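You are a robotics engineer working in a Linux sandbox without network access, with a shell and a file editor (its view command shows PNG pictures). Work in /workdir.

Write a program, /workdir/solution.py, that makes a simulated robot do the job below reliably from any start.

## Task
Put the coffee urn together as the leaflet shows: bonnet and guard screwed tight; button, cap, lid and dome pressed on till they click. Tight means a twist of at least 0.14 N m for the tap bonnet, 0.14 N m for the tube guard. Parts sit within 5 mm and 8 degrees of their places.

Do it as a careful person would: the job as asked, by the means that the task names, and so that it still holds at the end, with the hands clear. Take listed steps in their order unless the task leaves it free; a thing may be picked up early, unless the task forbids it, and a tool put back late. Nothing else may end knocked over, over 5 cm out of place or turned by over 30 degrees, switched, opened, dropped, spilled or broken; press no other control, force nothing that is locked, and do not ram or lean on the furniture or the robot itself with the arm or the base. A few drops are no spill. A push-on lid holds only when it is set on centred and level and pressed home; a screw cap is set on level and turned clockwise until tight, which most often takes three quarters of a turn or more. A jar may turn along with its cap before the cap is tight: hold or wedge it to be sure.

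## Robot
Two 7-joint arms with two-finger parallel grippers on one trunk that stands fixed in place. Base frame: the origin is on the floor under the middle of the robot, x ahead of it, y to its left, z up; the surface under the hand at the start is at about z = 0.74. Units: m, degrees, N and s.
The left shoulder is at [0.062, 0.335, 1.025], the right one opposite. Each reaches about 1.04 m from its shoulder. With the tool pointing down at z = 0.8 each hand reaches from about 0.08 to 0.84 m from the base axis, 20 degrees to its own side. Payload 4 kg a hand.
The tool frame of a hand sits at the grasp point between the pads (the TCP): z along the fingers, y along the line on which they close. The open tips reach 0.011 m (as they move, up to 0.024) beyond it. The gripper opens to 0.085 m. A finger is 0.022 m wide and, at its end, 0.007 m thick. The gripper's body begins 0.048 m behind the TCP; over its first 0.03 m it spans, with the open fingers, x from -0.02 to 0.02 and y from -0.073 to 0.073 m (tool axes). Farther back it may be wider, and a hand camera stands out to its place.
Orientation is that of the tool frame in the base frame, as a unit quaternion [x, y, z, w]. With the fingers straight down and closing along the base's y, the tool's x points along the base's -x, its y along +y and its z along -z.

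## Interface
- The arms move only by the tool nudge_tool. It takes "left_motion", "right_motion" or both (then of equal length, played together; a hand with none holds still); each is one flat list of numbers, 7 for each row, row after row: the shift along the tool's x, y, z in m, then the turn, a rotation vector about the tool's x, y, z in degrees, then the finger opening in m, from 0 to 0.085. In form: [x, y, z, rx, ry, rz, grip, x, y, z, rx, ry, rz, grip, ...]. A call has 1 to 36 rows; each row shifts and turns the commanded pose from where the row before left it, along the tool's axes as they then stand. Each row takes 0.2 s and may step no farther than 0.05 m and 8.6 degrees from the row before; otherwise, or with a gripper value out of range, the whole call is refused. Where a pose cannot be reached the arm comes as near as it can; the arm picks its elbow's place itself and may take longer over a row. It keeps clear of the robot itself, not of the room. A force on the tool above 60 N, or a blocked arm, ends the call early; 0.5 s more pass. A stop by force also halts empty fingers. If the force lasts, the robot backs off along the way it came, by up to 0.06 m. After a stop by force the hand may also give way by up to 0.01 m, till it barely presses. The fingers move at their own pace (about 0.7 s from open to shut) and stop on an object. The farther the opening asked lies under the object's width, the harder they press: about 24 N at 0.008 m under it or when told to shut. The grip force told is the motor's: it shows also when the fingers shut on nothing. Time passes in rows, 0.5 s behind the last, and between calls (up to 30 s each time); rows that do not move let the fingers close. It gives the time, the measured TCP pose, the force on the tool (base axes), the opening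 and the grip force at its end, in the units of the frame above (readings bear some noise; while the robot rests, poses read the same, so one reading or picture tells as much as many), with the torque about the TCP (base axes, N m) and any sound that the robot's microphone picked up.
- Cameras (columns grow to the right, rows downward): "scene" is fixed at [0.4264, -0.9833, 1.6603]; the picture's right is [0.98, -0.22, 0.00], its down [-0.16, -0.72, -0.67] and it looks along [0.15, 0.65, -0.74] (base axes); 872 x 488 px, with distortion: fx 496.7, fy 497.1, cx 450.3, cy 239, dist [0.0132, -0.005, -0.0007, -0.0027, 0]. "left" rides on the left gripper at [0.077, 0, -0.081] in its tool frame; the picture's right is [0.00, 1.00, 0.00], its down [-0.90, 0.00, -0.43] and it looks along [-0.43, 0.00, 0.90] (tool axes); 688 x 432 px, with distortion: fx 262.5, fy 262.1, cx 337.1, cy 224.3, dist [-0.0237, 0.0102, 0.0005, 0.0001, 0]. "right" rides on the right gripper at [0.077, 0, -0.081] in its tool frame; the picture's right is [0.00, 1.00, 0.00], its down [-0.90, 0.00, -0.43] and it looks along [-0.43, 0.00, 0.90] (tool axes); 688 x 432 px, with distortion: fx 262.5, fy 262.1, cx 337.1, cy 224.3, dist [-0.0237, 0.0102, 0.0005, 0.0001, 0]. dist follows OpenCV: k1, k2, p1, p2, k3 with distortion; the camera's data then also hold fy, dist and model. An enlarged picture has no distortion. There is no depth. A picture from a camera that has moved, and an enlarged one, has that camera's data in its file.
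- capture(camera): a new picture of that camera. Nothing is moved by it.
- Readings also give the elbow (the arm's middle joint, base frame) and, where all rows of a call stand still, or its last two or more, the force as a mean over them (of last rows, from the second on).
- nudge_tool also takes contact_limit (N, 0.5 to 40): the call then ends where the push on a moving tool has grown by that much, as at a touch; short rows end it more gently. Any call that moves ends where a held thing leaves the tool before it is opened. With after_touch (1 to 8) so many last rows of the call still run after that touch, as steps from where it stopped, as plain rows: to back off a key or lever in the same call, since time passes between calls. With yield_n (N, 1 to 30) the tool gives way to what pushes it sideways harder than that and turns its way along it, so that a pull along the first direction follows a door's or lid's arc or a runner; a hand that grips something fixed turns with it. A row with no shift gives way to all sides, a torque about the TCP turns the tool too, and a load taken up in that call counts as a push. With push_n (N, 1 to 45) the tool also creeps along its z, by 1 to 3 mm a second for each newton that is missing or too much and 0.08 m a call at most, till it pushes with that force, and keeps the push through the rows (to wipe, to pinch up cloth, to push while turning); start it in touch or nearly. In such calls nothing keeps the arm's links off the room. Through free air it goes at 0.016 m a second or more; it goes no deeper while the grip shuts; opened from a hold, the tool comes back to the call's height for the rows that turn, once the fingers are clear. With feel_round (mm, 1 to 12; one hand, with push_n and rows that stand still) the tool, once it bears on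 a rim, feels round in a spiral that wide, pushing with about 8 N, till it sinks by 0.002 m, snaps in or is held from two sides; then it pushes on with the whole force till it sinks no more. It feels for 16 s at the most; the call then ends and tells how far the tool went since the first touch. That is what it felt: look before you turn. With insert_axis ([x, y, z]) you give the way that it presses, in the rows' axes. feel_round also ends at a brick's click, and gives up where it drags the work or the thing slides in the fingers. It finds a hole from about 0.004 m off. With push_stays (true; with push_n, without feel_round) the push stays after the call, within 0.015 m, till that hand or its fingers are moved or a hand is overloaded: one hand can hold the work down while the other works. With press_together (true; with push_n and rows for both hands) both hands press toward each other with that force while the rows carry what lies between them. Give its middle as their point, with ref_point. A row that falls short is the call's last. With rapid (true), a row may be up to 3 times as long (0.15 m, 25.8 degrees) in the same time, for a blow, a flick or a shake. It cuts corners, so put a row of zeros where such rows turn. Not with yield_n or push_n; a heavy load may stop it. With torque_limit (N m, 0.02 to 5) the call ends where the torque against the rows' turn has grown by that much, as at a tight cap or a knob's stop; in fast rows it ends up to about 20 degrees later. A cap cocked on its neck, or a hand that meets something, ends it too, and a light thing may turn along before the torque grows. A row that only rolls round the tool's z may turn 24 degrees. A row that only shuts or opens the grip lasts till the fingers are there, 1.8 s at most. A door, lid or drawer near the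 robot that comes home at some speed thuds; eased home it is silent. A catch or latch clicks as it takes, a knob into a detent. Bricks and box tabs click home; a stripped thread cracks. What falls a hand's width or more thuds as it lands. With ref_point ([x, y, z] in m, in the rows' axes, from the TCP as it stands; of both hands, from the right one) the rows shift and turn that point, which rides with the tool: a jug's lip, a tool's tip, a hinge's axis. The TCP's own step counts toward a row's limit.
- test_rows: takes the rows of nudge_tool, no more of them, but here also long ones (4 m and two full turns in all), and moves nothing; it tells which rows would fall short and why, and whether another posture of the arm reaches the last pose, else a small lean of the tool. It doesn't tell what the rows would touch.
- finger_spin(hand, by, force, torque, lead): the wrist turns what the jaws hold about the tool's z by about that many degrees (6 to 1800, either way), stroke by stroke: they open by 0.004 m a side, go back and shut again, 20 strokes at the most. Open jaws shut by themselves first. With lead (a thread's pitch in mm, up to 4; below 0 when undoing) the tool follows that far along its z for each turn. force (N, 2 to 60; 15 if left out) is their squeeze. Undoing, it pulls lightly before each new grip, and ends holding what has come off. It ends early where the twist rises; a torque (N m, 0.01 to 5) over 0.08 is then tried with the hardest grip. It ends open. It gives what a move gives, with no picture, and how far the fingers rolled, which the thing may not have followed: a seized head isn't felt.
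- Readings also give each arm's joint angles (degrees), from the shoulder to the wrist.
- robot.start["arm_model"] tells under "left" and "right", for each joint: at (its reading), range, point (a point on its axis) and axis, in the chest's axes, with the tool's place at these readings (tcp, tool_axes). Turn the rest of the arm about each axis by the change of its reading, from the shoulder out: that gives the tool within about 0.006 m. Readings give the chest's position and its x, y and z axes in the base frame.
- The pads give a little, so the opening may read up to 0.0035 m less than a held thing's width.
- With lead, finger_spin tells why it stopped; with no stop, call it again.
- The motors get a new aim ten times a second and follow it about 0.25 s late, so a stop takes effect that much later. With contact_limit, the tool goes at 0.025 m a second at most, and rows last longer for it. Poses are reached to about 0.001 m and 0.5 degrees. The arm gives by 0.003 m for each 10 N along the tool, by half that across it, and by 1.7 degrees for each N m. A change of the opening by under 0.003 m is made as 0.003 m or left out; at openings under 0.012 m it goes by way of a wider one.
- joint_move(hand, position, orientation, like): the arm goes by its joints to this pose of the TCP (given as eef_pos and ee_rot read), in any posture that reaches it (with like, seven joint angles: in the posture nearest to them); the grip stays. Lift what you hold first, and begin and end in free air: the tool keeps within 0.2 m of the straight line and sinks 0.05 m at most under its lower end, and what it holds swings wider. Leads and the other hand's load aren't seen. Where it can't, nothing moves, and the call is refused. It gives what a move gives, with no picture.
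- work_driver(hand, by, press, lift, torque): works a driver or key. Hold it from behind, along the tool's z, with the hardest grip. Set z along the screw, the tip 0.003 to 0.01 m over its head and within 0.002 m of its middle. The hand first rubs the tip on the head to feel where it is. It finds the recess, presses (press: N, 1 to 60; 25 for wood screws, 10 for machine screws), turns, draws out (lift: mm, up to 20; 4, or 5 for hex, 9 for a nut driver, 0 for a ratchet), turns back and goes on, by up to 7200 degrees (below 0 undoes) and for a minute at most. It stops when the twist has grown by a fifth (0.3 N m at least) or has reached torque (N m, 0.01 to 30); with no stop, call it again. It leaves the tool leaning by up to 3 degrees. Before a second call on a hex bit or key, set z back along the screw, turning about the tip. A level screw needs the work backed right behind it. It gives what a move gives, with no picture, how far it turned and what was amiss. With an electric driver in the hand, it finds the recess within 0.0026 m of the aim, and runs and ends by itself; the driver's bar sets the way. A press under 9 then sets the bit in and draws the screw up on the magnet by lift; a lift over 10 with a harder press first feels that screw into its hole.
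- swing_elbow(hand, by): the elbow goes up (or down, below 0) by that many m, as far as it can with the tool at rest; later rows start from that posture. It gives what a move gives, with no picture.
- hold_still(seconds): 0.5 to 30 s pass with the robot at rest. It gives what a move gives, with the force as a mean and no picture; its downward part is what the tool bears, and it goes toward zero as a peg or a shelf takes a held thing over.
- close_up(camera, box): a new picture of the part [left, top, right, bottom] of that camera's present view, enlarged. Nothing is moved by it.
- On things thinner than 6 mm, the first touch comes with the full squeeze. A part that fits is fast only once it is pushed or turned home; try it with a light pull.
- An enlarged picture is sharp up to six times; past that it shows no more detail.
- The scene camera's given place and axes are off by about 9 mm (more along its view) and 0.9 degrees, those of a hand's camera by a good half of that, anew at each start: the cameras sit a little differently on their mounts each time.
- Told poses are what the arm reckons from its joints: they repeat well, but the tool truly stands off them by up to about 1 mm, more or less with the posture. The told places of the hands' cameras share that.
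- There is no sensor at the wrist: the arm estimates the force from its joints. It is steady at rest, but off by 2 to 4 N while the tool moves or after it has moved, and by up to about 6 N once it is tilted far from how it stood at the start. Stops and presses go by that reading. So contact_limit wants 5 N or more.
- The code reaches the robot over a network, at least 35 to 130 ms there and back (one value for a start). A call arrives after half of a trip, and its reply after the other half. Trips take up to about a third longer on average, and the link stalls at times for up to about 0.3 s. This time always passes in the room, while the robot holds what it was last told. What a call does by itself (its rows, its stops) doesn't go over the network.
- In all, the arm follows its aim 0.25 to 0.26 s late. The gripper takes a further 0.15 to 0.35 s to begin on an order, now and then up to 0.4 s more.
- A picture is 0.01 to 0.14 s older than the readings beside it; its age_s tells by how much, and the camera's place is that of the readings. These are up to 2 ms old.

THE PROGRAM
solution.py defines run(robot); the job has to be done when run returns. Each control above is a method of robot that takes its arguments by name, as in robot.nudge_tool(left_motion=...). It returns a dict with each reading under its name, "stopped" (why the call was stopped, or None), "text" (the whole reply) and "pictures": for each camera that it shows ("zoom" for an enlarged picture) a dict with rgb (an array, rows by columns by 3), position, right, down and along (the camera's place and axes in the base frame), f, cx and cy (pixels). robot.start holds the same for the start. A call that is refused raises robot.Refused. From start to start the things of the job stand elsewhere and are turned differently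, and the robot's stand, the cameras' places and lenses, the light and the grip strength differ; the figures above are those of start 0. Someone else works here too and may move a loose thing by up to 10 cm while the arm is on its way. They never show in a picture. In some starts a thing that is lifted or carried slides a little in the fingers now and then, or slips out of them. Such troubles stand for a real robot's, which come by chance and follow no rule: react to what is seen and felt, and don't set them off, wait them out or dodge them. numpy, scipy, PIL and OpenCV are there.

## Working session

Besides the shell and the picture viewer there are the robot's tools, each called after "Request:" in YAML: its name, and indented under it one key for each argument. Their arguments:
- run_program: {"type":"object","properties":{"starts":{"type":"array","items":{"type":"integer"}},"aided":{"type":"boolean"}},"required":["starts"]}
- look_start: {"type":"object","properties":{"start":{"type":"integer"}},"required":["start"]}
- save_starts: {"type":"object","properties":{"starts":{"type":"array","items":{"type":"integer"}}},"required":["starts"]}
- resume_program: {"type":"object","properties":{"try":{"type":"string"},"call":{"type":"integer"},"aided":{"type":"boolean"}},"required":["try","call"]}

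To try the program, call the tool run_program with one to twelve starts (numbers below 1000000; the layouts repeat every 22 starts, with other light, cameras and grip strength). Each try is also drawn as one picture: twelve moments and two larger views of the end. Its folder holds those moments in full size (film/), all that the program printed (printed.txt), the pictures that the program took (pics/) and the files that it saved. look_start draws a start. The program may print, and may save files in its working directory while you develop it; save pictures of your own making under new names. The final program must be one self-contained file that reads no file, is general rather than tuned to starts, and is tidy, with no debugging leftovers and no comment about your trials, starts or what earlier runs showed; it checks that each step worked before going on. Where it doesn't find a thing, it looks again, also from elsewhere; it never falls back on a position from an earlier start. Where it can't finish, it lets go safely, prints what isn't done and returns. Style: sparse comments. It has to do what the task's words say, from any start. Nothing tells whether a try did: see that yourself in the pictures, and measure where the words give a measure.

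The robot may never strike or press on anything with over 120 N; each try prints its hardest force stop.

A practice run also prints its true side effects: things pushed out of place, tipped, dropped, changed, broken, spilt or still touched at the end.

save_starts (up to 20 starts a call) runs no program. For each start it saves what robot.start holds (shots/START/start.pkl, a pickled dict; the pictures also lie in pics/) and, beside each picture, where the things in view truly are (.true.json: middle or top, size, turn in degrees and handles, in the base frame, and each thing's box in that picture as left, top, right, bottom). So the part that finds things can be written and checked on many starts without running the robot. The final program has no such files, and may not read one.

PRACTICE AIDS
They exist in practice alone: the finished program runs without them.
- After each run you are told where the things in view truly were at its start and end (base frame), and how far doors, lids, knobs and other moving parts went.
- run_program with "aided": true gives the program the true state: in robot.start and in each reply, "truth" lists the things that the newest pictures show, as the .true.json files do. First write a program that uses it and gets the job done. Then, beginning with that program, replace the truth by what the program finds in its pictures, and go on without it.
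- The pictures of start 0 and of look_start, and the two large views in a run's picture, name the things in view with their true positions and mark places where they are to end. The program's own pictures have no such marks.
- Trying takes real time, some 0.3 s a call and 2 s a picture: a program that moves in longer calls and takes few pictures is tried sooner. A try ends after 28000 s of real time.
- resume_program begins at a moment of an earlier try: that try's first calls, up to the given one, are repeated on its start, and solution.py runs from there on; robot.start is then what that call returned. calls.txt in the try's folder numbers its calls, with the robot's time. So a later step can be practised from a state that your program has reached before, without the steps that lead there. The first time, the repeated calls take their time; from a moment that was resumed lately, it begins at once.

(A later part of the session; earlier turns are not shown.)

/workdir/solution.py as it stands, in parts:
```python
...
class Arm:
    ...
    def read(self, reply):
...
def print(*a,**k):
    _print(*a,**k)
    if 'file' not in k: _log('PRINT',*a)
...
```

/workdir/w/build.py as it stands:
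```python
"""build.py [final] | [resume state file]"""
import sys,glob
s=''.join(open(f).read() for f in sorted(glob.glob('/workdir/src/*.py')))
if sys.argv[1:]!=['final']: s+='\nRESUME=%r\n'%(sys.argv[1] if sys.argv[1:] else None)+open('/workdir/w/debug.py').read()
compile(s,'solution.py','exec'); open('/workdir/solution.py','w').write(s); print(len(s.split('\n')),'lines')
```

```bash
cd /workdir; python3 w/build.py final; cp solution.py w/final_v5.py; wc -l solution.py; awk 'length>120' solution.py; python3 -c "import ast,sys; ast.parse(open('solution.py').read()); print('ok')"; grep -n -i "truth\|debug\|open(\|pickle" solution.py
```

```text
1797 lines
1796 solution.py
ok
```

```bash
cd /workdir; diff w/final_v4.py w/final_v5.py; sed -n 1,420p solution.py
```

```text
97a98,103
> def passing(points, spot):
>     """How near to a spot the straight way between each two points passes."""
>     out, apart = points[:, None] - spot, points[:, None] - points
>     return norm(out - apart * np.clip((out * apart).sum(-1) / (norm(apart) ** 2 + 1e-9), 0, 1)[..., None])
> 
> 
1076c1082,1085
<                     if not free(between(nodes[a], nodes[b], 0.012, 5)).all():
---
>                     way = between(nodes[a], nodes[b], 0.012, 5)
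>                     blocked = way[~free(way), :3]
>                     if len(blocked):
>                         lengths[passing(nodes[:, :3], blocked[len(blocked) // 2]) < 0.03] *= 1.2
"""Puts the coffee urn together in the leaflet's order, guided by the two hand cameras.

A hand pose is [x, y, z, yaw, tilt]: yaw is the bearing of the hand's camera side, and a
positive tilt leans the fingers toward that side. Profiles and heights over the table are in mm.
"""
import re
from contextlib import suppress
from functools import cached_property, lru_cache
from itertools import product

import cv2
import numpy as np
from scipy.sparse.csgraph import dijkstra
from scipy.spatial.transform import Rotation

MM = 0.001
TABLE = 0.74
UP = np.array([0.0, 0.0, 1.0])
GAP = 3 * MM
FINGERTIP = 0.0235
UPPER_ARM, FOREARM, WRIST = 0.4208, 0.3143, 0.3095


class Setback(Exception):
    """A step went wrong in a way that a fresh attempt may mend."""


class Cramped(Setback):
    """A part lies where the hands cannot get at it properly."""


# ---------------------------------------------------------------- geometry

def norm(v):
    return np.sqrt((v * v).sum(-1))


def unit(v):
    return v / np.maximum(norm(v), 1e-12)[..., None]


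def wrap(degrees):
    return (degrees + 180) % 360 - 180


def heading(degrees):
    a = np.radians(degrees)
    return np.stack([np.cos(a), np.sin(a), 0 * a], -1)


def bearing(v):
    return np.degrees(np.arctan2(v[..., 1], v[..., 0]))


def turn(vector):
    return cv2.Rodrigues(np.asarray(vector, float))[0]


def leaning(yaw, lean):
    """The unit vector that leans from the vertical toward a bearing."""
    return heading(yaw) * np.sin(np.radians(lean)) + UP * np.cos(np.radians(lean))


def axes_along(axis):
    return turn(heading(bearing(axis) + 90) * np.arccos(np.clip(axis[2], -1, 1)))


def frames(poses):
    """The tool's axes, as columns, for hand poses."""
    ahead, tilt = heading(poses[..., 3]), np.radians(poses[..., 4:])
    x, z = ahead * np.cos(tilt) + UP * np.sin(tilt), ahead * np.sin(tilt) - UP * np.cos(tilt)
    return np.stack([x, np.cross(z, x), z], -1)


def shifted(pose, by):
    return pose + np.r_[by, 0, 0]


def swung(pose, pivot, shift, degrees):
    """The pose after a turn about the vertical through a pivot, and a shift."""
    return np.r_[pivot + shift + turn(UP * np.radians(degrees)) @ (pose[:3] - pivot), pose[3] + degrees, pose[4]]


def pinching(points, poses, floor):
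    """The poses, moved to where they have these points between their pads, but stay above the floor."""
    along = frames(poses)[..., 2]
    tips = points + along * 0.014
    tips[..., 2] = np.maximum(tips[..., 2], floor + 0.003 + 0.011 * norm(along[..., :2]))
    return np.concatenate([tips - along * FINGERTIP, poses[..., 3:]], -1)


def between(a, b, step, angle):
    """Evenly spaced poses after a, up to b."""
    count = int(max(norm(b[:3] - a[:3]) / step, norm(b[3:] - a[3:]) / angle)) + 1
    return a + (b - a) * (np.arange(count)[:, None] + 1) / count


def passing(points, spot):
    """How near to a spot the straight way between each two points passes."""
    out, apart = points[:, None] - spot, points[:, None] - points
    return norm(out - apart * np.clip((out * apart).sum(-1) / (norm(apart) ** 2 + 1e-9), 0, 1)[..., None])


def grid(*ranges):
    return np.stack(np.meshgrid(*ranges, indexing='ij'), -1).reshape(-1, len(ranges))


class Shape:
    """A solid of revolution; its (radius, height) profile runs with the material on its left."""
    CELL, PAD = 0.0005, 0.04

    def __init__(self, profile, colour='steel'):
        self.profile, self.colour = np.array(profile, float) * MM, colour
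        self.radius, self.height = self.profile.max(0)
        self.sides = np.diff(self.profile, axis=0)
        self.normals = unit(self.sides)[:, ::-1] * [1, -1]
        size = np.int32(np.array([self.height + 2 * self.PAD, self.radius + self.PAD]) / self.CELL)
        outside = np.ones(size, np.uint8)
        cv2.fillPoly(outside, [np.int32(np.round((self.profile + [0, self.PAD]) / self.CELL))], 0)
        self.field = cv2.distanceTransform(outside, cv2.DIST_L2, 5) * self.CELL

    def distance(self, points):
        rows = np.clip((points[..., 2] + self.PAD) / self.CELL + 0.5, 0, self.field.shape[0] - 1)
        columns = np.minimum(norm(points[..., :2]) / self.CELL + 0.5, self.field.shape[1] - 1)
        return self.field[rows.astype(int), columns.astype(int)]

    def surface(self, count):
        """Points spread evenly over the outer faces, with their normals."""
        share = (np.arange(12) + 0.5) / 12
        spots = (self.profile[:-1, None] + self.sides[:, None] * share[:, None]).reshape(-1, 2)
        outer = (self.normals[:, 0] > -0.5) | (self.profile[1:, 0] > 0.03)
        area = np.cumsum(spots[:, 0] * np.repeat(norm(self.sides) * outer, 12))
        chosen = np.searchsorted(area, (np.arange(count) + 0.5) / count * area[-1])
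        out, normals = heading(np.arange(count) * 137.508), self.normals[chosen // 12]
        return out * spots[chosen, :1] + UP * spots[chosen, 1:], out * normals[:, :1] + UP * normals[:, 1:]

    def halo(self, gap):
        """Points just outside the convex hull, with their normals."""
        normals = np.array([leaning(a + 11 * (b % 2), b) for a, b in grid(range(0, 360, 22), range(15, 180, 25))])
        reach = np.c_[norm(normals[:, :2]), normals[:, 2]] @ self.profile.T
        corner = self.profile[(reach + np.random.default_rng(0).uniform(0, 3 * MM, reach.shape)).argmax(1)]
        return heading(bearing(normals)) * corner[:, :1] + UP * corner[:, 1:] + normals * gap, normals

    def hides(self, points, eye):
        """Whether the solid lies between each point and the eye."""
        ray = unit(eye - points)
        rise = np.where(np.abs(ray[:, 2:]) < 1e-3, 1e-3, ray[:, 2:])
        (r, z), (dr, dz) = self.profile[:-1].T, self.sides.T
        t, dt = (z - points[:, 2:]) / rise, dz / rise
        x, y = points[:, :1] + t * ray[:, :1], points[:, 1:2] + t * ray[:, 1:2]
        dx, dy = dt * ray[:, :1], dt * ray[:, 1:2]
        a, b, c = dx * dx + dy * dy - dr * dr + 1e-18, x * dx + y * dy - r * dr, x * x + y * y - r * r
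        square = b * b - a * c
        hit = False
        for sign in (-1, 1):
            u = (sign * np.sqrt(np.maximum(square, 0)) - b) / a
            hit = hit | ((square > 0) & (u >= 0) & (u <= 1) & (t + u * dt > 0))
        return hit.any(1)

    def outline(self, eye, step):
        """Points and tangents of the creases and silhouettes that the eye sees."""
        found = []
        for (r, z), below, above in zip(self.profile[1:-1], self.normals, self.normals[1:]):
            out = heading(np.linspace(0, 360, int(np.clip(2 * np.pi * r / step, 12, 160)), endpoint=False))
            points = out * r + UP * z
            first, second = (((eye - points) * (out * n[0] + UP * n[1])).sum(1) > 0 for n in (below, above))
            keep = first != second if below @ above > 0.8 else first | second
            n = unit(below + above)
            found.append(np.c_[points, -out[:, 1], out[:, 0], out[:, 2], out * n[0] + UP * n[1]][keep])
        for (r, z), side, n in zip(self.profile, self.sides, self.normals):
            graze = (r * n[0] - (eye[2] - z) * n[1]) / (norm(eye[:2]) * n[0] + 1e-12)
            count = int(norm(np.cross([side[0], 0, side[1]], unit(np.array([norm(eye[:2]), 0, eye[2] - z])))) / step)
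            if n[0] > 0.2 and abs(graze) < 1 and count:
                share = (np.arange(count)[:, None] + 0.5) / count
                for out in heading(bearing(eye) + np.degrees(np.arccos(graze)) * np.array([-1, 1])):
                    along = out * side[0] + UP * side[1]
                    found.append(np.c_[out * r + UP * z + share * along,
                                       np.tile(np.r_[unit(along), out * n[0] + UP * n[1]], (count, 1))])
        found = np.vstack(found)
        found = found[~self.hides(found[:, :3] + found[:, 6:] * 1e-4, eye)]
        return found[:, :3], found[:, 3:6]

    def rest(self, lean):
        """The height of the base over the table when the axis leans by this much."""
        lean = np.radians(lean)
        return (self.profile[:, 0] * np.sin(lean) - self.profile[:, 1] * np.cos(lean)).max()


class Thing:
    def __init__(self, shape, base=None, axis=UP):
        self.shape, self.base, self.axis = shape, base, axis

    @property
    def centre(self):
        return self.base + self.axis * self.shape.height / 2

    @property
    def extent(self):
        return np.hypot(self.shape.radius, self.shape.height / 2)

    @property
    def lean(self):
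        return np.degrees(np.arccos(np.clip(self.axis[2], -1, 1)))

    @property
    def lies(self):
        return 45 < self.lean < 135

    @property
    def floor(self):
        return self.base[2] - self.shape.rest(self.lean)

    def turned(self, pivot, spin, shift=0.0):
        return Thing(self.shape, pivot + shift + turn(spin) @ (self.base - pivot), turn(spin) @ self.axis)

    def local(self, points):
        return (points - self.base) @ axes_along(self.axis)

    def distance(self, points):
        return self.shape.distance(self.local(points))

    def hides(self, points, eye):
        return self.shape.hides(self.local(points), self.local(eye))

    def hull(self):
        return self.base + self.shape.halo(0)[0] @ axes_along(self.axis).T

    def outline(self, eye, step):
        points, tangents = self.shape.outline(self.local(eye), step)
        axes = axes_along(self.axis)
        return self.base + points @ axes.T, tangents @ axes.T

    def copy(self):
        return Thing(self.shape, self.base.copy(), self.axis.copy())


def stance(thing, yaws):
    """How far the thing's axis leans toward each bearing."""
    return np.degrees(np.arctan2(heading(yaws) @ thing.axis, thing.axis[2]))


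def resting(shape, spot, yaw, lean):
    axis = leaning(yaw, lean)
    return Thing(shape, spot - axis * [1, 1, 0] * shape.height / 2 + UP * shape.rest(lean), axis)


class Leaflet:
    """A card that leans back from its foot; ahead points from the foot to behind it."""
    WIDTH, DEPTH, HEIGHT, SLOPE = 0.42, 0.195, 0.265, 0.577

    def __init__(self, foot, yaw):
        self.foot, self.axes = foot, turn(UP * np.radians(yaw))
        self.centre, self.extent = foot + self.axes @ [self.DEPTH / 2, 0, 0.05], 0.25

    def distance(self, points):
        ahead, side, up = np.moveaxis((points - self.foot) @ self.axes, -1, 0)
        front = (up * self.SLOPE - ahead) / np.hypot(1, self.SLOPE)
        return np.maximum.reduce([front, np.abs(side) - self.WIDTH / 2, ahead - self.DEPTH, up - self.HEIGHT])

    def hull(self):
        section = [(0, 0), (self.DEPTH, 0), (self.HEIGHT * self.SLOPE, self.HEIGHT)]
        corners = np.array([(a, side * self.WIDTH / 2, up) for a, up in section for side in (-1, 1)])
        return self.foot + (corners + np.sign(corners - [0.16, 0, 0]) * [0.012, 0.025, 0.012]) @ self.axes.T


def hand_boxes(opening):
    """The gripper as boxes (low corner, high corner) in the tool frame."""
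    inner = opening / 2 / MM
    back = np.interp(opening, [0.03, 0.05, 0.085], [0, 2, 12.5])
    wide = np.interp(opening, [0.03, 0.085], [65, 73])
    finger = [(11, inner, inner + 8, 17 - back, 23.5 - back), (11, inner, inner + 13, -15 - back, 17 - back),
              (14, inner, inner + 22, -27 - back, -15 - back)]
    for near, far in ((-27, -38), (-38, -49), (-49, -62)):
        finger.append((19, inner, min(wide, np.interp(-far + 2 * back, [25, 70], [inner + 22, wide])), far, near))
    boxes = [((-x, min(s * a, s * b), low), (x, max(s * a, s * b), high))
             for x, a, b, low, high in finger for s in (-1, 1)]
    boxes += [((-20, -30, -62), (20, 30, -48)), ((-22, -wide, -100), (22, wide, -62)),
              ((-38, -38, -140), (38, 38, -85)), ((38, -16, -115), (98, 16, -80)),
              ((-54, -18, -118), (-38, 18, -80)), ((-46, -46, -170), (80, 46, -140)),
              ((-44, -44, -360), (44, 44, -170))]
    return np.array(boxes) * MM


@lru_cache(None)
def hand_points(opening):
    points = []
    for low, high in hand_boxes(opening):
        step = np.interp(-high[2], [0.02, 0.06, 0.17], [0.008, 0.016, 0.035])
        box = grid(*(np.linspace(a, b, int((b - a) / step) + 2) for a, b in zip(low, high)))
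        points.append(box[(np.isclose(box, low) | np.isclose(box, high)).any(1)])
    return np.vstack(points)


# ---------------------------------------------------------------- the urn and its parts

BODY = Shape([(0, 0), (77, 0), (71, 55), (70, 55), (70, 202), (71, 202), (71, 205), (68, 205), (68, 68), (30.1, 68),
              (30.1, 76), (23.8, 76), (20.4, 72.5), (20.4, 68), (0, 68)])
TAP = Shape([(0, 47), (6, 47), (11.5, 68), (11.5, 104), (8.5, 104), (8.5, 78), (0, 78)])
SOCKET = Shape([(0, 72), (12.5, 72), (12.5, 96), (8, 96), (8, 108), (5.5, 108), (5.5, 96), (0, 96)], 'gold')
PIPE = Shape([(0, 0), (9, 0), (9, 92), (0, 92)])
HANDLE = Shape([(0, 150), (26, 150), (26, 176), (0, 176)], 'black')
HOLDER = Shape([(0, 0), (34, 0), (34, 22), (0, 22)], 'wood')
PARKED_HAND = Shape([(0, 0), (75, 0), (100, 90), (100, 200), (60, 200), (60, 400), (0, 400)])
MOUNTS = {'well': BODY, 'socket': SOCKET, 'tap': TAP}
SITES = {'well': 0.0, 'socket': 0.112, 'tap': 0.172}


class Part(Thing):
    """A part to be fitted at a site of the urn.

    grip: the grip's width, and the fingertips' height on the part.
    heights: where its bottom clears the work, meets its fitting, has surely entered it, and is home.
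    leans: how far its axis leans in each way that it can rest; the second is on its side.
    """

    def __init__(self, name, colour, profile, grip, site, heights, finish='set', leans=(0, 90)):
        super().__init__(Shape(profile, colour))
        self.name, self.site, self.finish, self.leans = name, site, finish, leans
        self.width, self.hold = np.array(grip) * MM
        self.clear, self.meet, self.entered, self.seat = TABLE + np.array(heights) * MM
        self.release = max(self.seat, self.entered - 0.012)
        self.stands = bool(self.shape.radius > self.shape.height / 10)
        mirrored = self.shape.surface(60)[0] * [1, 1, -1] + UP * self.shape.height
        self.reversible = self.shape.distance(mirrored).max() < MM
        self.axis = leaning(0, leans[name == 'guard'])
        self.fitted = self.done = self.fallen = False
        self.missed_at, self.thread, self.setbacks = [], 0, 0

    def lose(self, where, fallen=False):
        self.base, self.fitted = None, False
        self.missed_at.append(where)
        self.fallen |= fallen or len(self.missed_at) > 1

    @property
    def likely_leans(self):
        return self.leans if self.fallen else [round(self.lean, 1)]

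    def gripping(self, thing, poses):
        """The poses, moved to where they grip this part in the thing's place."""
        cosine = -frames(poses)[..., 2] @ thing.axis
        hold = self.hold
        if self.lies and thing.base[2] < TABLE + 0.04:
            hold = min(hold, 0.07, max(self.shape.height - 0.017, GAP))
        crossing = hold + 0.014 * np.abs(cosine) + 0.011 * np.sqrt(np.maximum(1 - cosine ** 2, 0))
        if self.width > 0.009:  # a rod is only ever taken by its shaft
            crossing = np.where(cosine > -0.15, crossing, self.shape.height - crossing)
        return pinching(thing.base + thing.axis * crossing[..., None], poses, thing.floor)


TAP_GRIP = Part('tap', 'steel', TAP.profile / MM, (23, 92), 'tap', (104, 104, 104, 0))


def parts_list():
    return [
        Part('plunger', 'steel', [(0, 0), (6.8, 0), (8, 2), (8, 20), (3.5, 20), (3.5, 48), (2.3, 50), (0, 50)],
             (7, 30), 'tap', (104, 104, 81, 78)),
        Part('bonnet', 'black', [(4.2, 15), (4.2, 9), (11.9, 9), (11.9, 0), (16.3, 0), (16.3, 15), (4.2, 15),
                                 (4.2, 14)],
             (32.6, 4), 'tap', (128, 119, 103, 95.5), 'screw', (0, 90, 98, 180)),
        Part('button', 'red', [(0, 10), (3.9, 10), (3.9, 0), (10.4, 0), (11, 0.6), (11, 10), (12, 12), (12, 16),
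                               (8, 19), (0, 19)], (24, 5), 'tap', (128, 128, 126, 118), 'press', (0, 85, 180)),
        Part('sight tube', 'blue', [(0, 0), (4, 0), (5, 1.5), (5, 83.5), (4, 85), (0, 85)],
             (10, 63), 'socket', (108, 108, 99, 96)),
        Part('guard', 'steel', [(8.5, 88), (8.5, 0), (13.2, 0), (13.2, 17), (11, 17), (11, 88), (8.5, 88), (8.5, 87)],
             (22, 70), 'socket', (181, 108, 106, 96), 'screw', (0, 91.6, 180)),
        Part('cap', 'gold', [(0, 8), (11.5, 8), (11.5, 0), (14.5, 0), (14.6, 12.3), (11, 15.3), (0, 15.3)],
             (29.2, 3), 'socket', (184, 184, 182.5, 176), 'press', (0, 90, 180)),
        Part('stem', 'steel', [(0, 0), (18.3, 0), (20, 2), (20, 6.7), (4, 15.2), (4, 49), (9, 49), (9, 53), (4, 53),
                               (4, 125.7), (2.5, 128.5), (0, 128.5)],
             (8, 108), 'well', (205, 76, 71, 68), leans=(0, 97.6)),
        Part('sleeve', 'gold', [(4.6, 20), (4.6, 0), (8.3, 0), (8.85, 0.6), (8.85, 19.4), (8.3, 20), (4.6, 20),
                                (4.6, 19)], (18, 8), 'well', (205, 196, 172, 121)),
        Part('basket', 'steel', [(4.5, 40), (4.5, 0), (56, 0), (58, 2), (58, 40), (56.7, 40), (56.7, 3), (8, 3),
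                                 (8, 40), (4.5, 40), (4.5, 39)], (16, 22), 'well', (205, 196, 149, 141), leans=(0,)),
        Part('spreader', 'steel', [(4.5, 19), (4.5, 0), (59, 0), (59, 3), (10, 3), (10, 19), (4.5, 19), (4.5, 18)],
             (19.3, 6.5), 'well', (205, 196, 188, 181.5), leans=(0,)),
        Part('lid', 'steel', [(0, 8), (64, 8), (64, 0), (66.5, 0), (68, 2), (68, 7), (73, 7), (73, 10.6), (50, 20),
                              (15, 26), (15, 40), (8.2, 40), (8.2, 30), (0, 30)],
             (30, 28), 'well', (205, 205, 203.5, 198), 'press', (0,)),
        Part('dome', 'orange', [(0, 0), (7.3, 0), (8, 2.5), (8, 10), (14, 10), (14, 20), (11, 26), (0, 28)],
             (28, 11), 'well', (238, 238, 235, 228.5), 'press', (0, 90, 53, 157, 180)),
    ]


# ---------------------------------------------------------------- vision

# Centre and spread of log(R/G), log(B/G) and log(G), each relative to the table's.
COLOURS = {
    'table': [(0, 0, -0.2), (0.05, 0.07, 0.9)],
    'steel': [(0.18, 0.14, 0.2), (0.055, 0.15, 0.9)],
    'black': [(0.16, 0.14, -1.7), (0.14, 0.22, 1.0)],
    'red': [(1.2, 0.05, -0.7), (0.55, 0.25, 1.2)],
    'orange': [(0.58, -0.8, -0.1), (0.09, 0.45, 0.8)],
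    'gold': [(0.36, -1.1, -0.4), (0.1, 0.6, 1.3)],
    'wood': [(0.37, -0.22, -0.2), (0.08, 0.14, 0.8)],
    'blue': [(-0.03, 0.2, 0), (0.07, 0.08, 0.7)],
}
SHADE = {name: index for index, name in enumerate(COLOURS)}


def widened(values, cells):
    return cv2.dilate(np.float32(values), np.ones((2 * int(cells + 0.5) + 1,) * 2, np.uint8))


class View:
    """A picture from a hand's camera, or the prospect of one when rgb is None."""

    def __init__(self, arm, lens, position, axes, opening, rgb=None):
        self.arm, self.rgb, self.told = arm, rgb, (lens['position'], lens['axes'])
        self.f, self.middle, self.size = lens['f'], np.array([lens['cx'], lens['cy']]) - 0.5, lens['size']
        self.remount()
        self.open = np.zeros(self.size[::-1], np.uint8)
        self.open[4:-4, 4:-4] = 1
        margin = 1.2 * MM if arm.calibrated else 7 * MM
        for low, high in hand_boxes(opening)[:14]:
            self.cover(position + grid(*zip(low - margin, high + margin)) @ axes.T)

    def remount(self):
        position, axes = self.told
        self.eye, self.axes = position + axes @ self.arm.mount[:3], axes @ turn(self.arm.mount[3:])
```

Request:
run_program:
  starts: [151,152,153,154,155,156,163,165]

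```text
start 151: the program ran to its end; ended at 854 s after 525 calls; force stops 0; side effects: none; picture: runs/060_start151/film.png
truly, at the start (base frame, m): urn body middle [0.613, -0.151, 0.842], turned 84.0 degrees; tap plunger middle [0.833, -0.207, 0.765], turned 72.0 degrees; sight tube middle [0.669, -0.523, 0.787], turned -100.0 degrees; pump stem middle [0.648, -0.612, 0.804], turned 111.0 degrees; spacer sleeve middle [0.583, -0.342, 0.75], turned -13.0 degrees; coffee basket middle [0.762, 0.061, 0.76], turned -94.0 degrees; spreader plate middle [0.749, 0.264, 0.749], turned -34.0 degrees; tap bonnet middle [0.665, -0.392, 0.747], turned -90.0 degrees; tap button middle [0.508, -0.298, 0.749], turned 134.0 degrees; tube guard middle [0.78, -0.436, 0.752], turned 128.0 degrees; guard cap middle [0.5, -0.546, 0.747], turned 124.0 degrees; urn lid middle [0.544, 0.159, 0.76], turned -83.0 degrees; lid dome middle [0.521, -0.368, 0.754], turned -113.0 degrees; tube holder middle [0.669, -0.523, 0.751], turned -100.0 degrees
truly, at the end (base frame, m): urn body middle [0.616, -0.15, 0.842], turned 84.0 degrees; sight tube middle [0.674, -0.157, 0.878], turned -79.0 degrees; pump stem middle [0.563, -0.145, 0.872], turned 158.0 degrees; spacer sleeve middle [0.564, -0.145, 0.871], turned 13.0 degrees; coffee basket middle [0.563, -0.145, 0.901], turned -102.0 degrees; spreader plate middle [0.563, -0.144, 0.93], turned -67.0 degrees; tap bonnet middle [0.734, -0.163, 0.843], turned -116.0 degrees; tap button middle [0.734, -0.163, 0.867], turned 69.0 degrees; tube guard middle [0.675, -0.156, 0.88], turned -10.0 degrees; guard cap middle [0.675, -0.156, 0.924], turned 166.0 degrees; urn lid middle [0.563, -0.144, 0.958], turned -109.0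 degrees; lid dome middle [0.563, -0.144, 0.983], turned -88.0 degrees
Trying again: the fingers met something above the plunger.
The urn is together.

start 152: the program ran to its end; ended at 981 s after 603 calls; force stops 0; side effects: none; picture: runs/060_start152/film.png
truly, at the start (base frame, m): urn body middle [0.535, -0.114, 0.842], turned -175.0 degrees; tap plunger middle [0.533, -0.384, 0.765], turned -122.0 degrees; sight tube middle [0.734, -0.322, 0.787], turned -91.0 degrees; pump stem middle [0.616, -0.372, 0.804], turned -19.0 degrees; spacer sleeve middle [0.625, -0.303, 0.75], turned -161.0 degrees; coffee basket middle [0.749, 0.154, 0.76], turned -49.0 degrees; spreader plate middle [0.741, 0.344, 0.749], turned 82.0 degrees; tap bonnet middle [0.676, -0.292, 0.747], turned 88.0 degrees; tap button middle [0.437, -0.372, 0.749], turned -177.0 degrees; tube guard middle [0.501, -0.307, 0.752], turned 1.0 degrees; guard cap middle [0.599, -0.431, 0.747], turned 11.0 degrees; urn lid middle [0.537, 0.322, 0.76], turned 62.0 degrees; lid dome middle [0.707, -0.111, 0.754], turned 106.0 degrees; tube holder middle [0.734, -0.322, 0.751], turned -91.0 degrees
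truly, at the end (base frame, m): urn body middle [0.532, -0.111, 0.842], turned -176.0 degrees; sight tube middle [0.529, -0.052, 0.878], turned -1.0 degrees; pump stem middle [0.536, -0.164, 0.872], turned 5.0 degrees; coffee basket middle [0.536, -0.164, 0.901], turned -152.0 degrees; spreader plate middle [0.536, -0.164, 0.93], turned 34.0 degrees; tube guard middle [0.529, -0.052, 0.88], turned -19.0 degrees; urn lid middle [0.536, -0.164, 0.958], turned 90.0 degrees; lid dome middle [0.536, -0.164, 0.983], turned 106.0 degrees
Trying again: the left hand was held up on its way.
Trying again: the hand has no room to fit the guard.
The urn is together.

start 153: the program ran to its end; ended at 921 s after 590 calls; force stops 0; side effects: none; picture: runs/060_start153/film.png
truly, at the start (base frame, m): urn body middle [0.601, -0.058, 0.842], turned -93.0 degrees; tap plunger middle [0.478, 0.113, 0.765], turned -136.0 degrees; sight tube middle [0.636, -0.286, 0.787], turned -95.0 degrees; pump stem middle [0.639, -0.419, 0.804], turned -113.0 degrees; spacer sleeve middle [0.658, -0.217, 0.75], turned 137.0 degrees; coffee basket middle [0.725, 0.175, 0.76], turned 3.0 degrees; spreader plate middle [0.749, 0.365, 0.749], turned 26.0 degrees; tap bonnet middle [0.387, -0.488, 0.747], turned 48.0 degrees; tap button middle [0.539, -0.228, 0.749], turned 89.0 degrees; tube guard middle [0.386, -0.143, 0.752], turned 34.0 degrees; guard cap middle [0.58, -0.494, 0.747], turned 169.0 degrees; urn lid middle [0.475, 0.28, 0.76], turned 123.0 degrees; lid dome middle [0.594, 0.088, 0.754], turned -52.0 degrees; tube holder middle [0.636, -0.286, 0.751], turned -95.0 degrees
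truly, at the end (base frame, m): urn body middle [0.595, -0.062, 0.842], turned -96.0 degrees; tap plunger middle [0.477, -0.05, 0.843], turned -155.0 degrees; sight tube middle [0.536, -0.056, 0.878], turned -101.0 degrees; pump stem middle [0.648, -0.067, 0.872], turned -35.0 degrees; spacer sleeve middle [0.649, -0.067, 0.871], turned 125.0 degrees; coffee basket middle [0.648, -0.067, 0.901], turned -57.0 degrees; spreader plate middle [0.648, -0.067, 0.93], turned -56.0 degrees; tap bonnet middle [0.477, -0.05, 0.843], turned 111.0 degrees; tap button middle [0.477, -0.05, 0.867], turned 111.0 degrees; tube guard middle [0.536, -0.056, 0.88], turned -59.0 degrees; guard cap middle [0.536, -0.056, 0.924], turned -143.0 degrees; urn lid middle [0.648, -0.067, 0.958], turned 170.0 degrees; lid dome middle [0.648, -0.067, 0.983], turned -21.0 degrees; tube holder middle [0.636, -0.286, 0.751], turned -95.0 degrees
The urn is together.

start 154: the program ran to its end; ended at 886 s after 574 calls; force stops 0; side effects: none; picture: runs/060_start154/film.png
truly, at the start (base frame, m): urn body middle [0.642, -0.22, 0.842], turned 96.0 degrees; tap plunger middle [0.48, 0.033, 0.765], turned -32.0 degrees; sight tube middle [0.741, -0.58, 0.787], turned -103.0 degrees; pump stem middle [0.544, -0.442, 0.804], turned 113.0 degrees; spacer sleeve middle [0.525, -0.592, 0.75], turned 69.0 degrees; coffee basket middle [0.711, 0.007, 0.76], turned -75.0 degrees; spreader plate middle [0.751, 0.188, 0.749], turned 33.0 degrees; tap bonnet middle [0.659, -0.413, 0.747], turned -20.0 degrees; tap button middle [0.518, -0.501, 0.749], turned 1.0 degrees; tube guard middle [0.429, -0.183, 0.752], turned 114.0 degrees; guard cap middle [0.425, -0.385,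 0.747], turned 116.0 degrees; urn lid middle [0.51, 0.166, 0.76], turned 10.0 degrees; lid dome middle [0.531, -0.017, 0.754], turned 85.0 degrees
truly, at the end (base frame, m): urn body middle [0.644, -0.218, 0.842], turned 94.0 degrees; tap plunger middle [0.763, -0.209, 0.843], turned -124.0 degrees; sight tube middle [0.703, -0.214, 0.878], turned -73.0 degrees; pump stem middle [0.592, -0.222, 0.872], turned 137.0 degrees; spacer sleeve middle [0.591, -0.222, 0.871], turned 116.0 degrees; coffee basket middle [0.591, -0.222, 0.901], turned -92.0 degrees; spreader plate middle [0.591, -0.222, 0.93], turned 68.0 degrees; tap bonnet middle [0.763, -0.209, 0.843], turned 47.0 degrees; tap button middle [0.763, -0.209, 0.867], turned -29.0 degrees; tube guard middle [0.703, -0.214, 0.88], turned 56.0 degrees; guard cap middle [0.703, -0.214, 0.924], turned -119.0 degrees; urn lid middle [0.591, -0.222, 0.958], turned -27.0 degrees; lid dome middle [0.591, -0.222, 0.983], turned 63.0 degrees
The urn is together.

start 155: the program ran to its end; ended at 858 s after 554 calls; force stops 0; side effects: none; picture: runs/060_start155/film.png
truly, at the start (base frame, m): urn body middle [0.686, -0.174, 0.842], turned -83.0 degrees; tap plunger middle [0.754, -0.346, 0.765], turned 158.0 degrees; sight tube middle [0.603, -0.343, 0.787], turned -104.0 degrees; pump stem middle [0.501, -0.365, 0.804], turned 14.0 degrees; spacer sleeve middle [0.707, -0.366, 0.75], turned 68.0 degrees; coffee basket middle [0.674, 0.106, 0.76], turned -102.0 degrees; spreader plate middle [0.923, 0.215, 0.749], turned 113.0 degrees; tap bonnet middle [0.624, -0.457, 0.747], turned 44.0 degrees; tap button middle [0.476, -0.187, 0.749], turned -148.0 degrees; tube guard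 middle [0.522, 0.04, 0.752], turned 176.0 degrees; guard cap middle [0.683, -0.432, 0.747], turned 123.0 degrees; urn lid middle [0.613, 0.353, 0.76], turned -44.0 degrees; lid dome middle [0.653, -0.017, 0.754], turned 62.0 degrees; tube holder middle [0.603, -0.343, 0.751], turned -104.0 degrees
truly, at the end (base frame, m): urn body middle [0.684, -0.177, 0.842], turned -83.0 degrees; tap plunger middle [0.566, -0.191, 0.843], turned 98.0 degrees; sight tube middle [0.626, -0.184, 0.878], turned -88.0 degrees; pump stem middle [0.737, -0.171, 0.872], turned -28.0 degrees; spacer sleeve middle [0.738, -0.171, 0.871], turned 72.0 degrees; coffee basket middle [0.737, -0.171, 0.901], turned -141.0 degrees; spreader plate middle [0.737, -0.172, 0.93], turned 111.0 degrees; tap bonnet middle [0.566, -0.191, 0.843], turned 28.0 degrees; tap button middle [0.566, -0.191, 0.867], turned -167.0 degrees; tube guard middle [0.626, -0.184, 0.88], turned -106.0 degrees; guard cap middle [0.626, -0.184, 0.924], turned 147.0 degrees; urn lid middle [0.737, -0.171, 0.958], turned -123.0 degrees; lid dome middle [0.737, -0.171, 0.983], turned 92.0 degrees; tube holder middle [0.603, -0.343, 0.751], turned -104.0 degrees
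The urn is together.

start 156: the program ran to its end; ended at 865 s after 542 calls; force stops 0; side effects: none; picture: runs/060_start156/film.png
truly, at the start (base frame, m): urn body middle [0.595, -0.092, 0.842], turned -81.0 degrees; tap plunger middle [0.506, -0.265, 0.765], turned -104.0 degrees; sight tube middle [0.602, -0.303, 0.787], turned -81.0 degrees; pump stem middle [0.449, -0.518, 0.804], turned 118.0 degrees; spacer sleeve middle [0.388, -0.155, 0.75], turned -118.0 degrees; coffee basket middle [0.649, 0.12, 0.76], turned 5.0 degrees; spreader plate middle [0.675, 0.386, 0.749], turned -153.0 degrees; tap bonnet middle [0.576, -0.375, 0.747], turned -142.0 degrees; tap button middle [0.401, -0.307, 0.749], turned 23.0 degrees; tube guard middle [0.541, 0.111, 0.752], turned 88.0 degrees; guard cap middle [0.596, -0.436, 0.747], turned 119.0 degrees; urn lid middle [0.472, 0.396, 0.76], turned -68.0 degrees; lid dome middle [0.381, 0.036, 0.754], turned -62.0 degrees; tube holder middle [0.602, -0.303, 0.751], turned -81.0 degrees
truly, at the end (base frame, m): urn body middle [0.592, -0.095, 0.842], turned -83.0 degrees; tap plunger middle [0.475, -0.11, 0.843], turned -75.0 degrees; sight tube middle [0.534, -0.102, 0.878], turned -74.0 degrees; spacer sleeve middle [0.645, -0.088, 0.871], turned -43.0 degrees; coffee basket middle [0.646, -0.088, 0.901], turned 75.0 degrees; spreader plate middle [0.646, -0.088, 0.93], turned -134.0 degrees; tap bonnet middle [0.475, -0.11, 0.843], turned -107.0 degrees; tap button middle [0.475, -0.11, 0.867], turned 76.0 degrees; tube guard middle [0.534, -0.102, 0.88], turned 18.0 degrees; guard cap middle [0.534, -0.102, 0.924], turned 157.0 degrees; urn lid middle [0.645, -0.088, 0.958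], turned -38.0 degrees; lid dome middle [0.645, -0.088, 0.983], turned -178.0 degrees; tube holder middle [0.602, -0.303, 0.751], turned -81.0 degrees
Trying again: the basket slipped out of the fingers.
The urn is together.

start 163: the program ran to its end; ended at 960 s after 610 calls; force stops 0; side effects: none; picture: runs/060_start163/film.png
truly, at the start (base frame, m): urn body middle [0.577, -0.069, 0.842], turned -91.0 degrees; tap plunger middle [0.562, -0.28, 0.765], turned 13.0 degrees; sight tube middle [0.712, -0.381, 0.787], turned -99.0 degrees; pump stem middle [0.541, -0.232, 0.804], turned 98.0 degrees; spacer sleeve middle [0.554, -0.362, 0.75], turned -168.0 degrees; coffee basket middle [0.718, 0.155, 0.76], turned 89.0 degrees; spreader plate middle [0.654, 0.317, 0.749], turned 38.0 degrees; tap bonnet middle [0.426, -0.297, 0.747], turned -70.0 degrees; tap button middle [0.443, -0.35, 0.749], turned 10.0 degrees; tube guard middle [0.492, -0.477, 0.752], turned -56.0 degrees; guard cap middle [0.628, -0.326, 0.747], turned 20.0 degrees; urn lid middle [0.428, 0.271, 0.76], turned 52.0 degrees; lid dome middle [0.398, 0.072, 0.754], turned -94.0 degrees
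truly, at the end (base frame, m): urn body middle [0.574, -0.072, 0.842], turned -91.0 degrees; tap plunger middle [0.455, -0.069, 0.843], turned 86.0 degrees; sight tube middle [0.516, -0.071, 0.878], turned -94.0 degrees; pump stem middle [0.628, -0.073, 0.872], turned -7.0 degrees; spacer sleeve middle [0.627, -0.074, 0.871], turned -130.0 degrees; coffee basket middle [0.628, -0.073, 0.901], turned 31.0 degrees; spreader plate middle [0.628, -0.073, 0.93], turned 64.0 degrees; tap bonnet middle [0.455, -0.069, 0.843], turned -34.0 degrees; tap button middle [0.455, -0.069, 0.867], turned 61.0 degrees; tube guard middle [0.515, -0.071, 0.88], turned -60.0 degrees; guard cap middle [0.515, -0.071, 0.924], turned 47.0 degrees; urn lid middle [0.627, -0.073, 0.958], turned 100.0 degrees; lid dome middle [0.627, -0.073, 0.983], turned 166.0 degrees
Trying again: the stem slipped out of the fingers.
Trying again: the stem slipped out of the fingers.
Trying again: the sleeve is not where it was.
The urn is together.

start 165: the program ran to its end; ended at 922 s after 566 calls; force stops 0; side effects: none; picture: runs/060_start165/film.png
truly, at the start (base frame, m): urn body middle [0.63, -0.2, 0.842], turned -90.0 degrees; tap plunger middle [0.453, -0.048, 0.765], turned -1.0 degrees; sight tube middle [0.673, -0.476, 0.787], turned -104.0 degrees; pump stem middle [0.516, -0.402, 0.804], turned -66.0 degrees; spacer sleeve middle [0.411, -0.519, 0.75], turned -166.0 degrees; coffee basket middle [0.78, -0.01, 0.76], turned -106.0 degrees; spreader plate middle [0.754, 0.174, 0.749], turned -143.0 degrees; tap bonnet middle [0.6, -0.523, 0.747], turned 112.0 degrees; tap button middle [0.524, -0.559, 0.749], turned -53.0 degrees; tube guard middle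 [0.597, -0.368, 0.752], turned 112.0 degrees; guard cap middle [0.538, -0.671, 0.747], turned 144.0 degrees; urn lid middle [0.555, 0.185, 0.76], turned -79.0 degrees; lid dome middle [0.452, -0.332, 0.754], turned 56.0 degrees; tube holder middle [0.673, -0.476, 0.751], turned -104.0 degrees; leaflet middle [0.847, -0.6, 0.873], turned -82.0 degrees
truly, at the end (base frame, m): urn body middle [0.625, -0.202, 0.842], turned -91.0 degrees; tap plunger middle [0.506, -0.201, 0.843], turned -5.0 degrees; sight tube middle [0.566, -0.202, 0.878], turned -91.0 degrees; pump stem middle [0.679, -0.202, 0.872], turned -105.0 degrees; coffee basket middle [0.679, -0.202, 0.901], turned -87.0 degrees; spreader plate middle [0.678, -0.203, 0.93], turned 167.0 degrees; tap bonnet middle [0.506, -0.201, 0.843], turned 169.0 degrees; tap button middle [0.506, -0.201, 0.867], turned -11.0 degrees; tube guard middle [0.566, -0.202, 0.88], turned 19.0 degrees; guard cap middle [0.566, -0.202, 0.924], turned -166.0 degrees; urn lid middle [0.678, -0.203, 0.958], turned -113.0 degrees; lid dome middle [0.678, -0.203, 0.983], turned -37.0 degrees; tube holder middle [0.673, -0.476, 0.751], turned -104.0 degrees
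Trying again: the spreader slipped out of the fingers.
The urn is together.
```

View /workdir/runs/060_start152/film.png

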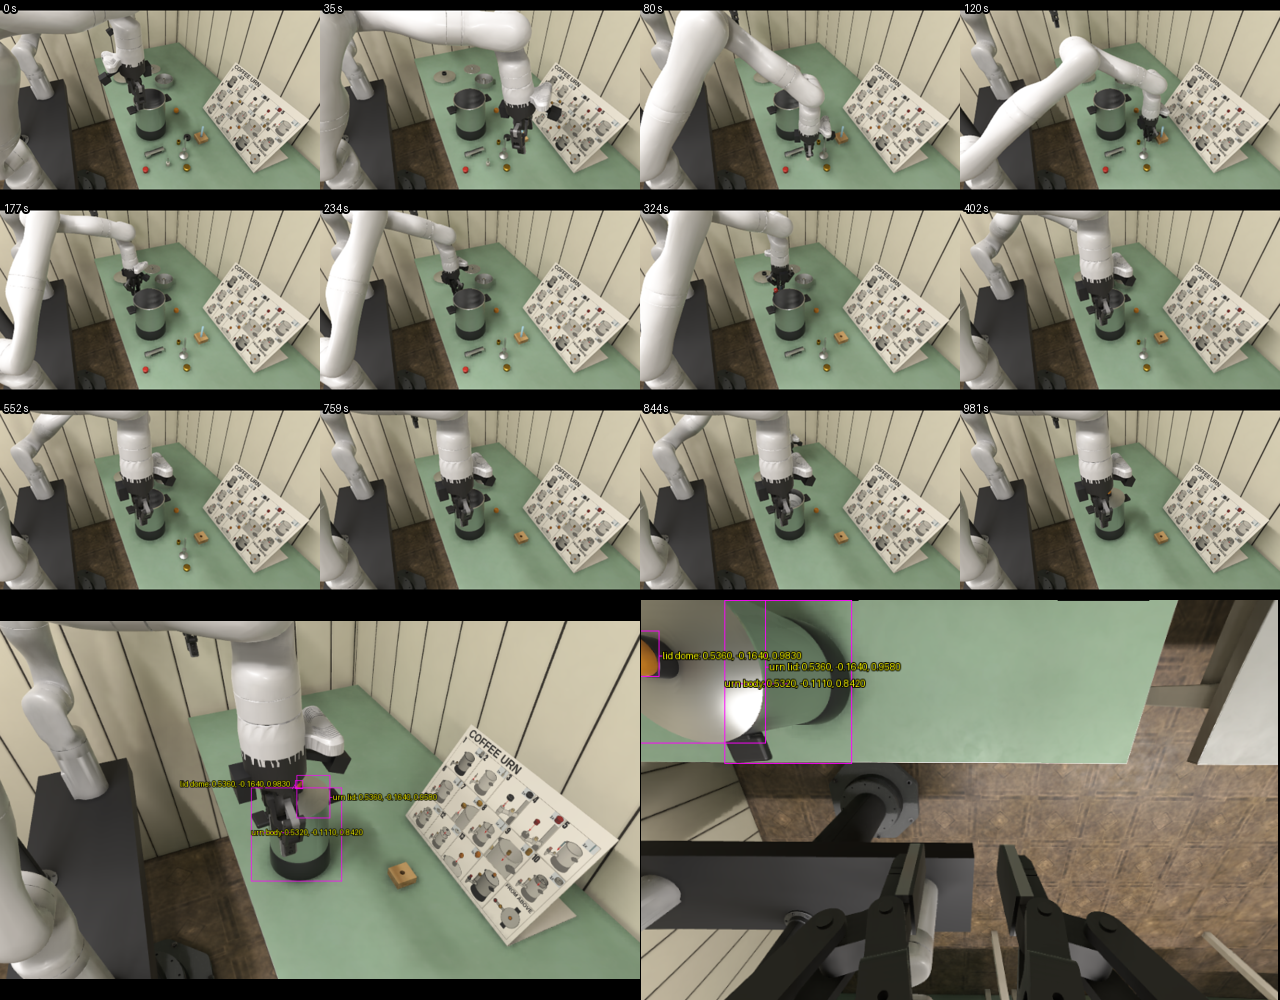

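```bash
cd /workdir; cat runs/060_start152/printed.txt; ls runs/060_start152; ls runs/060_start152/film; ls runs/060_start152/pics | tail -8
```

```text
Trying again: the left hand was held up on its way.
Trying again: the hand has no room to fit the guard.
The urn is together.
calls.txt
film
film.png
pics
printed.txt
solution.py
00_0s.png
01_35s.png
02_80s.png
03_120s.png
04_177s.png
05_234s.png
06_324s.png
07_402s.png
08_552s.png
09_759s.png
10_844s.png
11_981s.png
623_zoom.json
623_zoom.png
632_zoom.json
632_zoom.png
633_zoom.json
633_zoom.png
653_zoom.json
653_zoom.png
```

```bash
cd /workdir; cat w/sheet.py; ls runs/060_start152/pics/*.png | wc -l; ls runs/060_start152/pics/*.png | xargs -n1 basename | tr '\n' ' '; echo; awk '{print}' runs/060_start152/calls.txt | cut -c1-170 | grep -n -i "stop\|joint_move\|refus" | head -40
```

```text
import sys,glob,cv2,numpy as np,os
run=sys.argv[1]; a,b=(int(x) for x in sys.argv[2:4]); cols=int(sys.argv[4]) if len(sys.argv)>4 else 8
fs=[f for f in sorted(glob.glob(f'/workdir/runs/{run}/pics/*_zoom.png')) if a<=int(os.path.basename(f)[:3])<=b]
W=1600//cols; H=W*432//688
ims=[]
for f in fs:
    im=cv2.resize(cv2.imread(f),(W,H),interpolation=cv2.INTER_AREA); cv2.putText(im,os.path.basename(f)[:3],(2,14),0,0.5,(0,255,255),1); ims.append(im)
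ims+=[np.zeros((H,W,3),np.uint8)]*(-len(ims)%cols)
cv2.imwrite('/workdir/w/m1.png',np.vstack([np.hstack(ims[i:i+cols]) for i in range(0,len(ims),cols)]))
77
000_left.png 000_right.png 000_scene.png 001_left.png 002_right.png 003_zoom.png 004_zoom.png 014_zoom.png 018_zoom.png 020_zoom.png 025_zoom.png 031_zoom.png 035_zoom.png 037_zoom.png 042_zoom.png 047_zoom.png 060_zoom.png 061_zoom.png 072_zoom.png 078_zoom.png 094_zoom.png 095_zoom.png 109_zoom.png 114_zoom.png 172_zoom.png 174_zoom.png 178_zoom.png 190_zoom.png 191_zoom.png 205_zoom.png 209_zoom.png 219_zoom.png 220_zoom.png 231_zoom.png 239_zoom.png 255_zoom.png 264_zoom.png 272_zoom.png 280_zoom.png 293_zoom.png 306_zoom.png 315_zoom.png 316_zoom.png 346_zoom.png 349_zoom.png 403_zoom.png 405_zoom.png 410_zoom.png 420_zoom.png 421_zoom.png 437_zoom.png 440_zoom.png 451_zoom.png 452_zoom.png 465_zoom.png 469_zoom.png 479_zoom.png 480_zoom.png 496_zoom.png 501_zoom.png 510_zoom.png 523_zoom.png 534_zoom.png 535_zoom.png 546_zoom.png 550_zoom.png 563_zoom.png 564_zoom.png 579_zoom.png 583_zoom.png 594_zoom.png 595_zoom.png 616_zoom.png 623_zoom.png 632_zoom.png 633_zoom.png 653_zoom.png 
```

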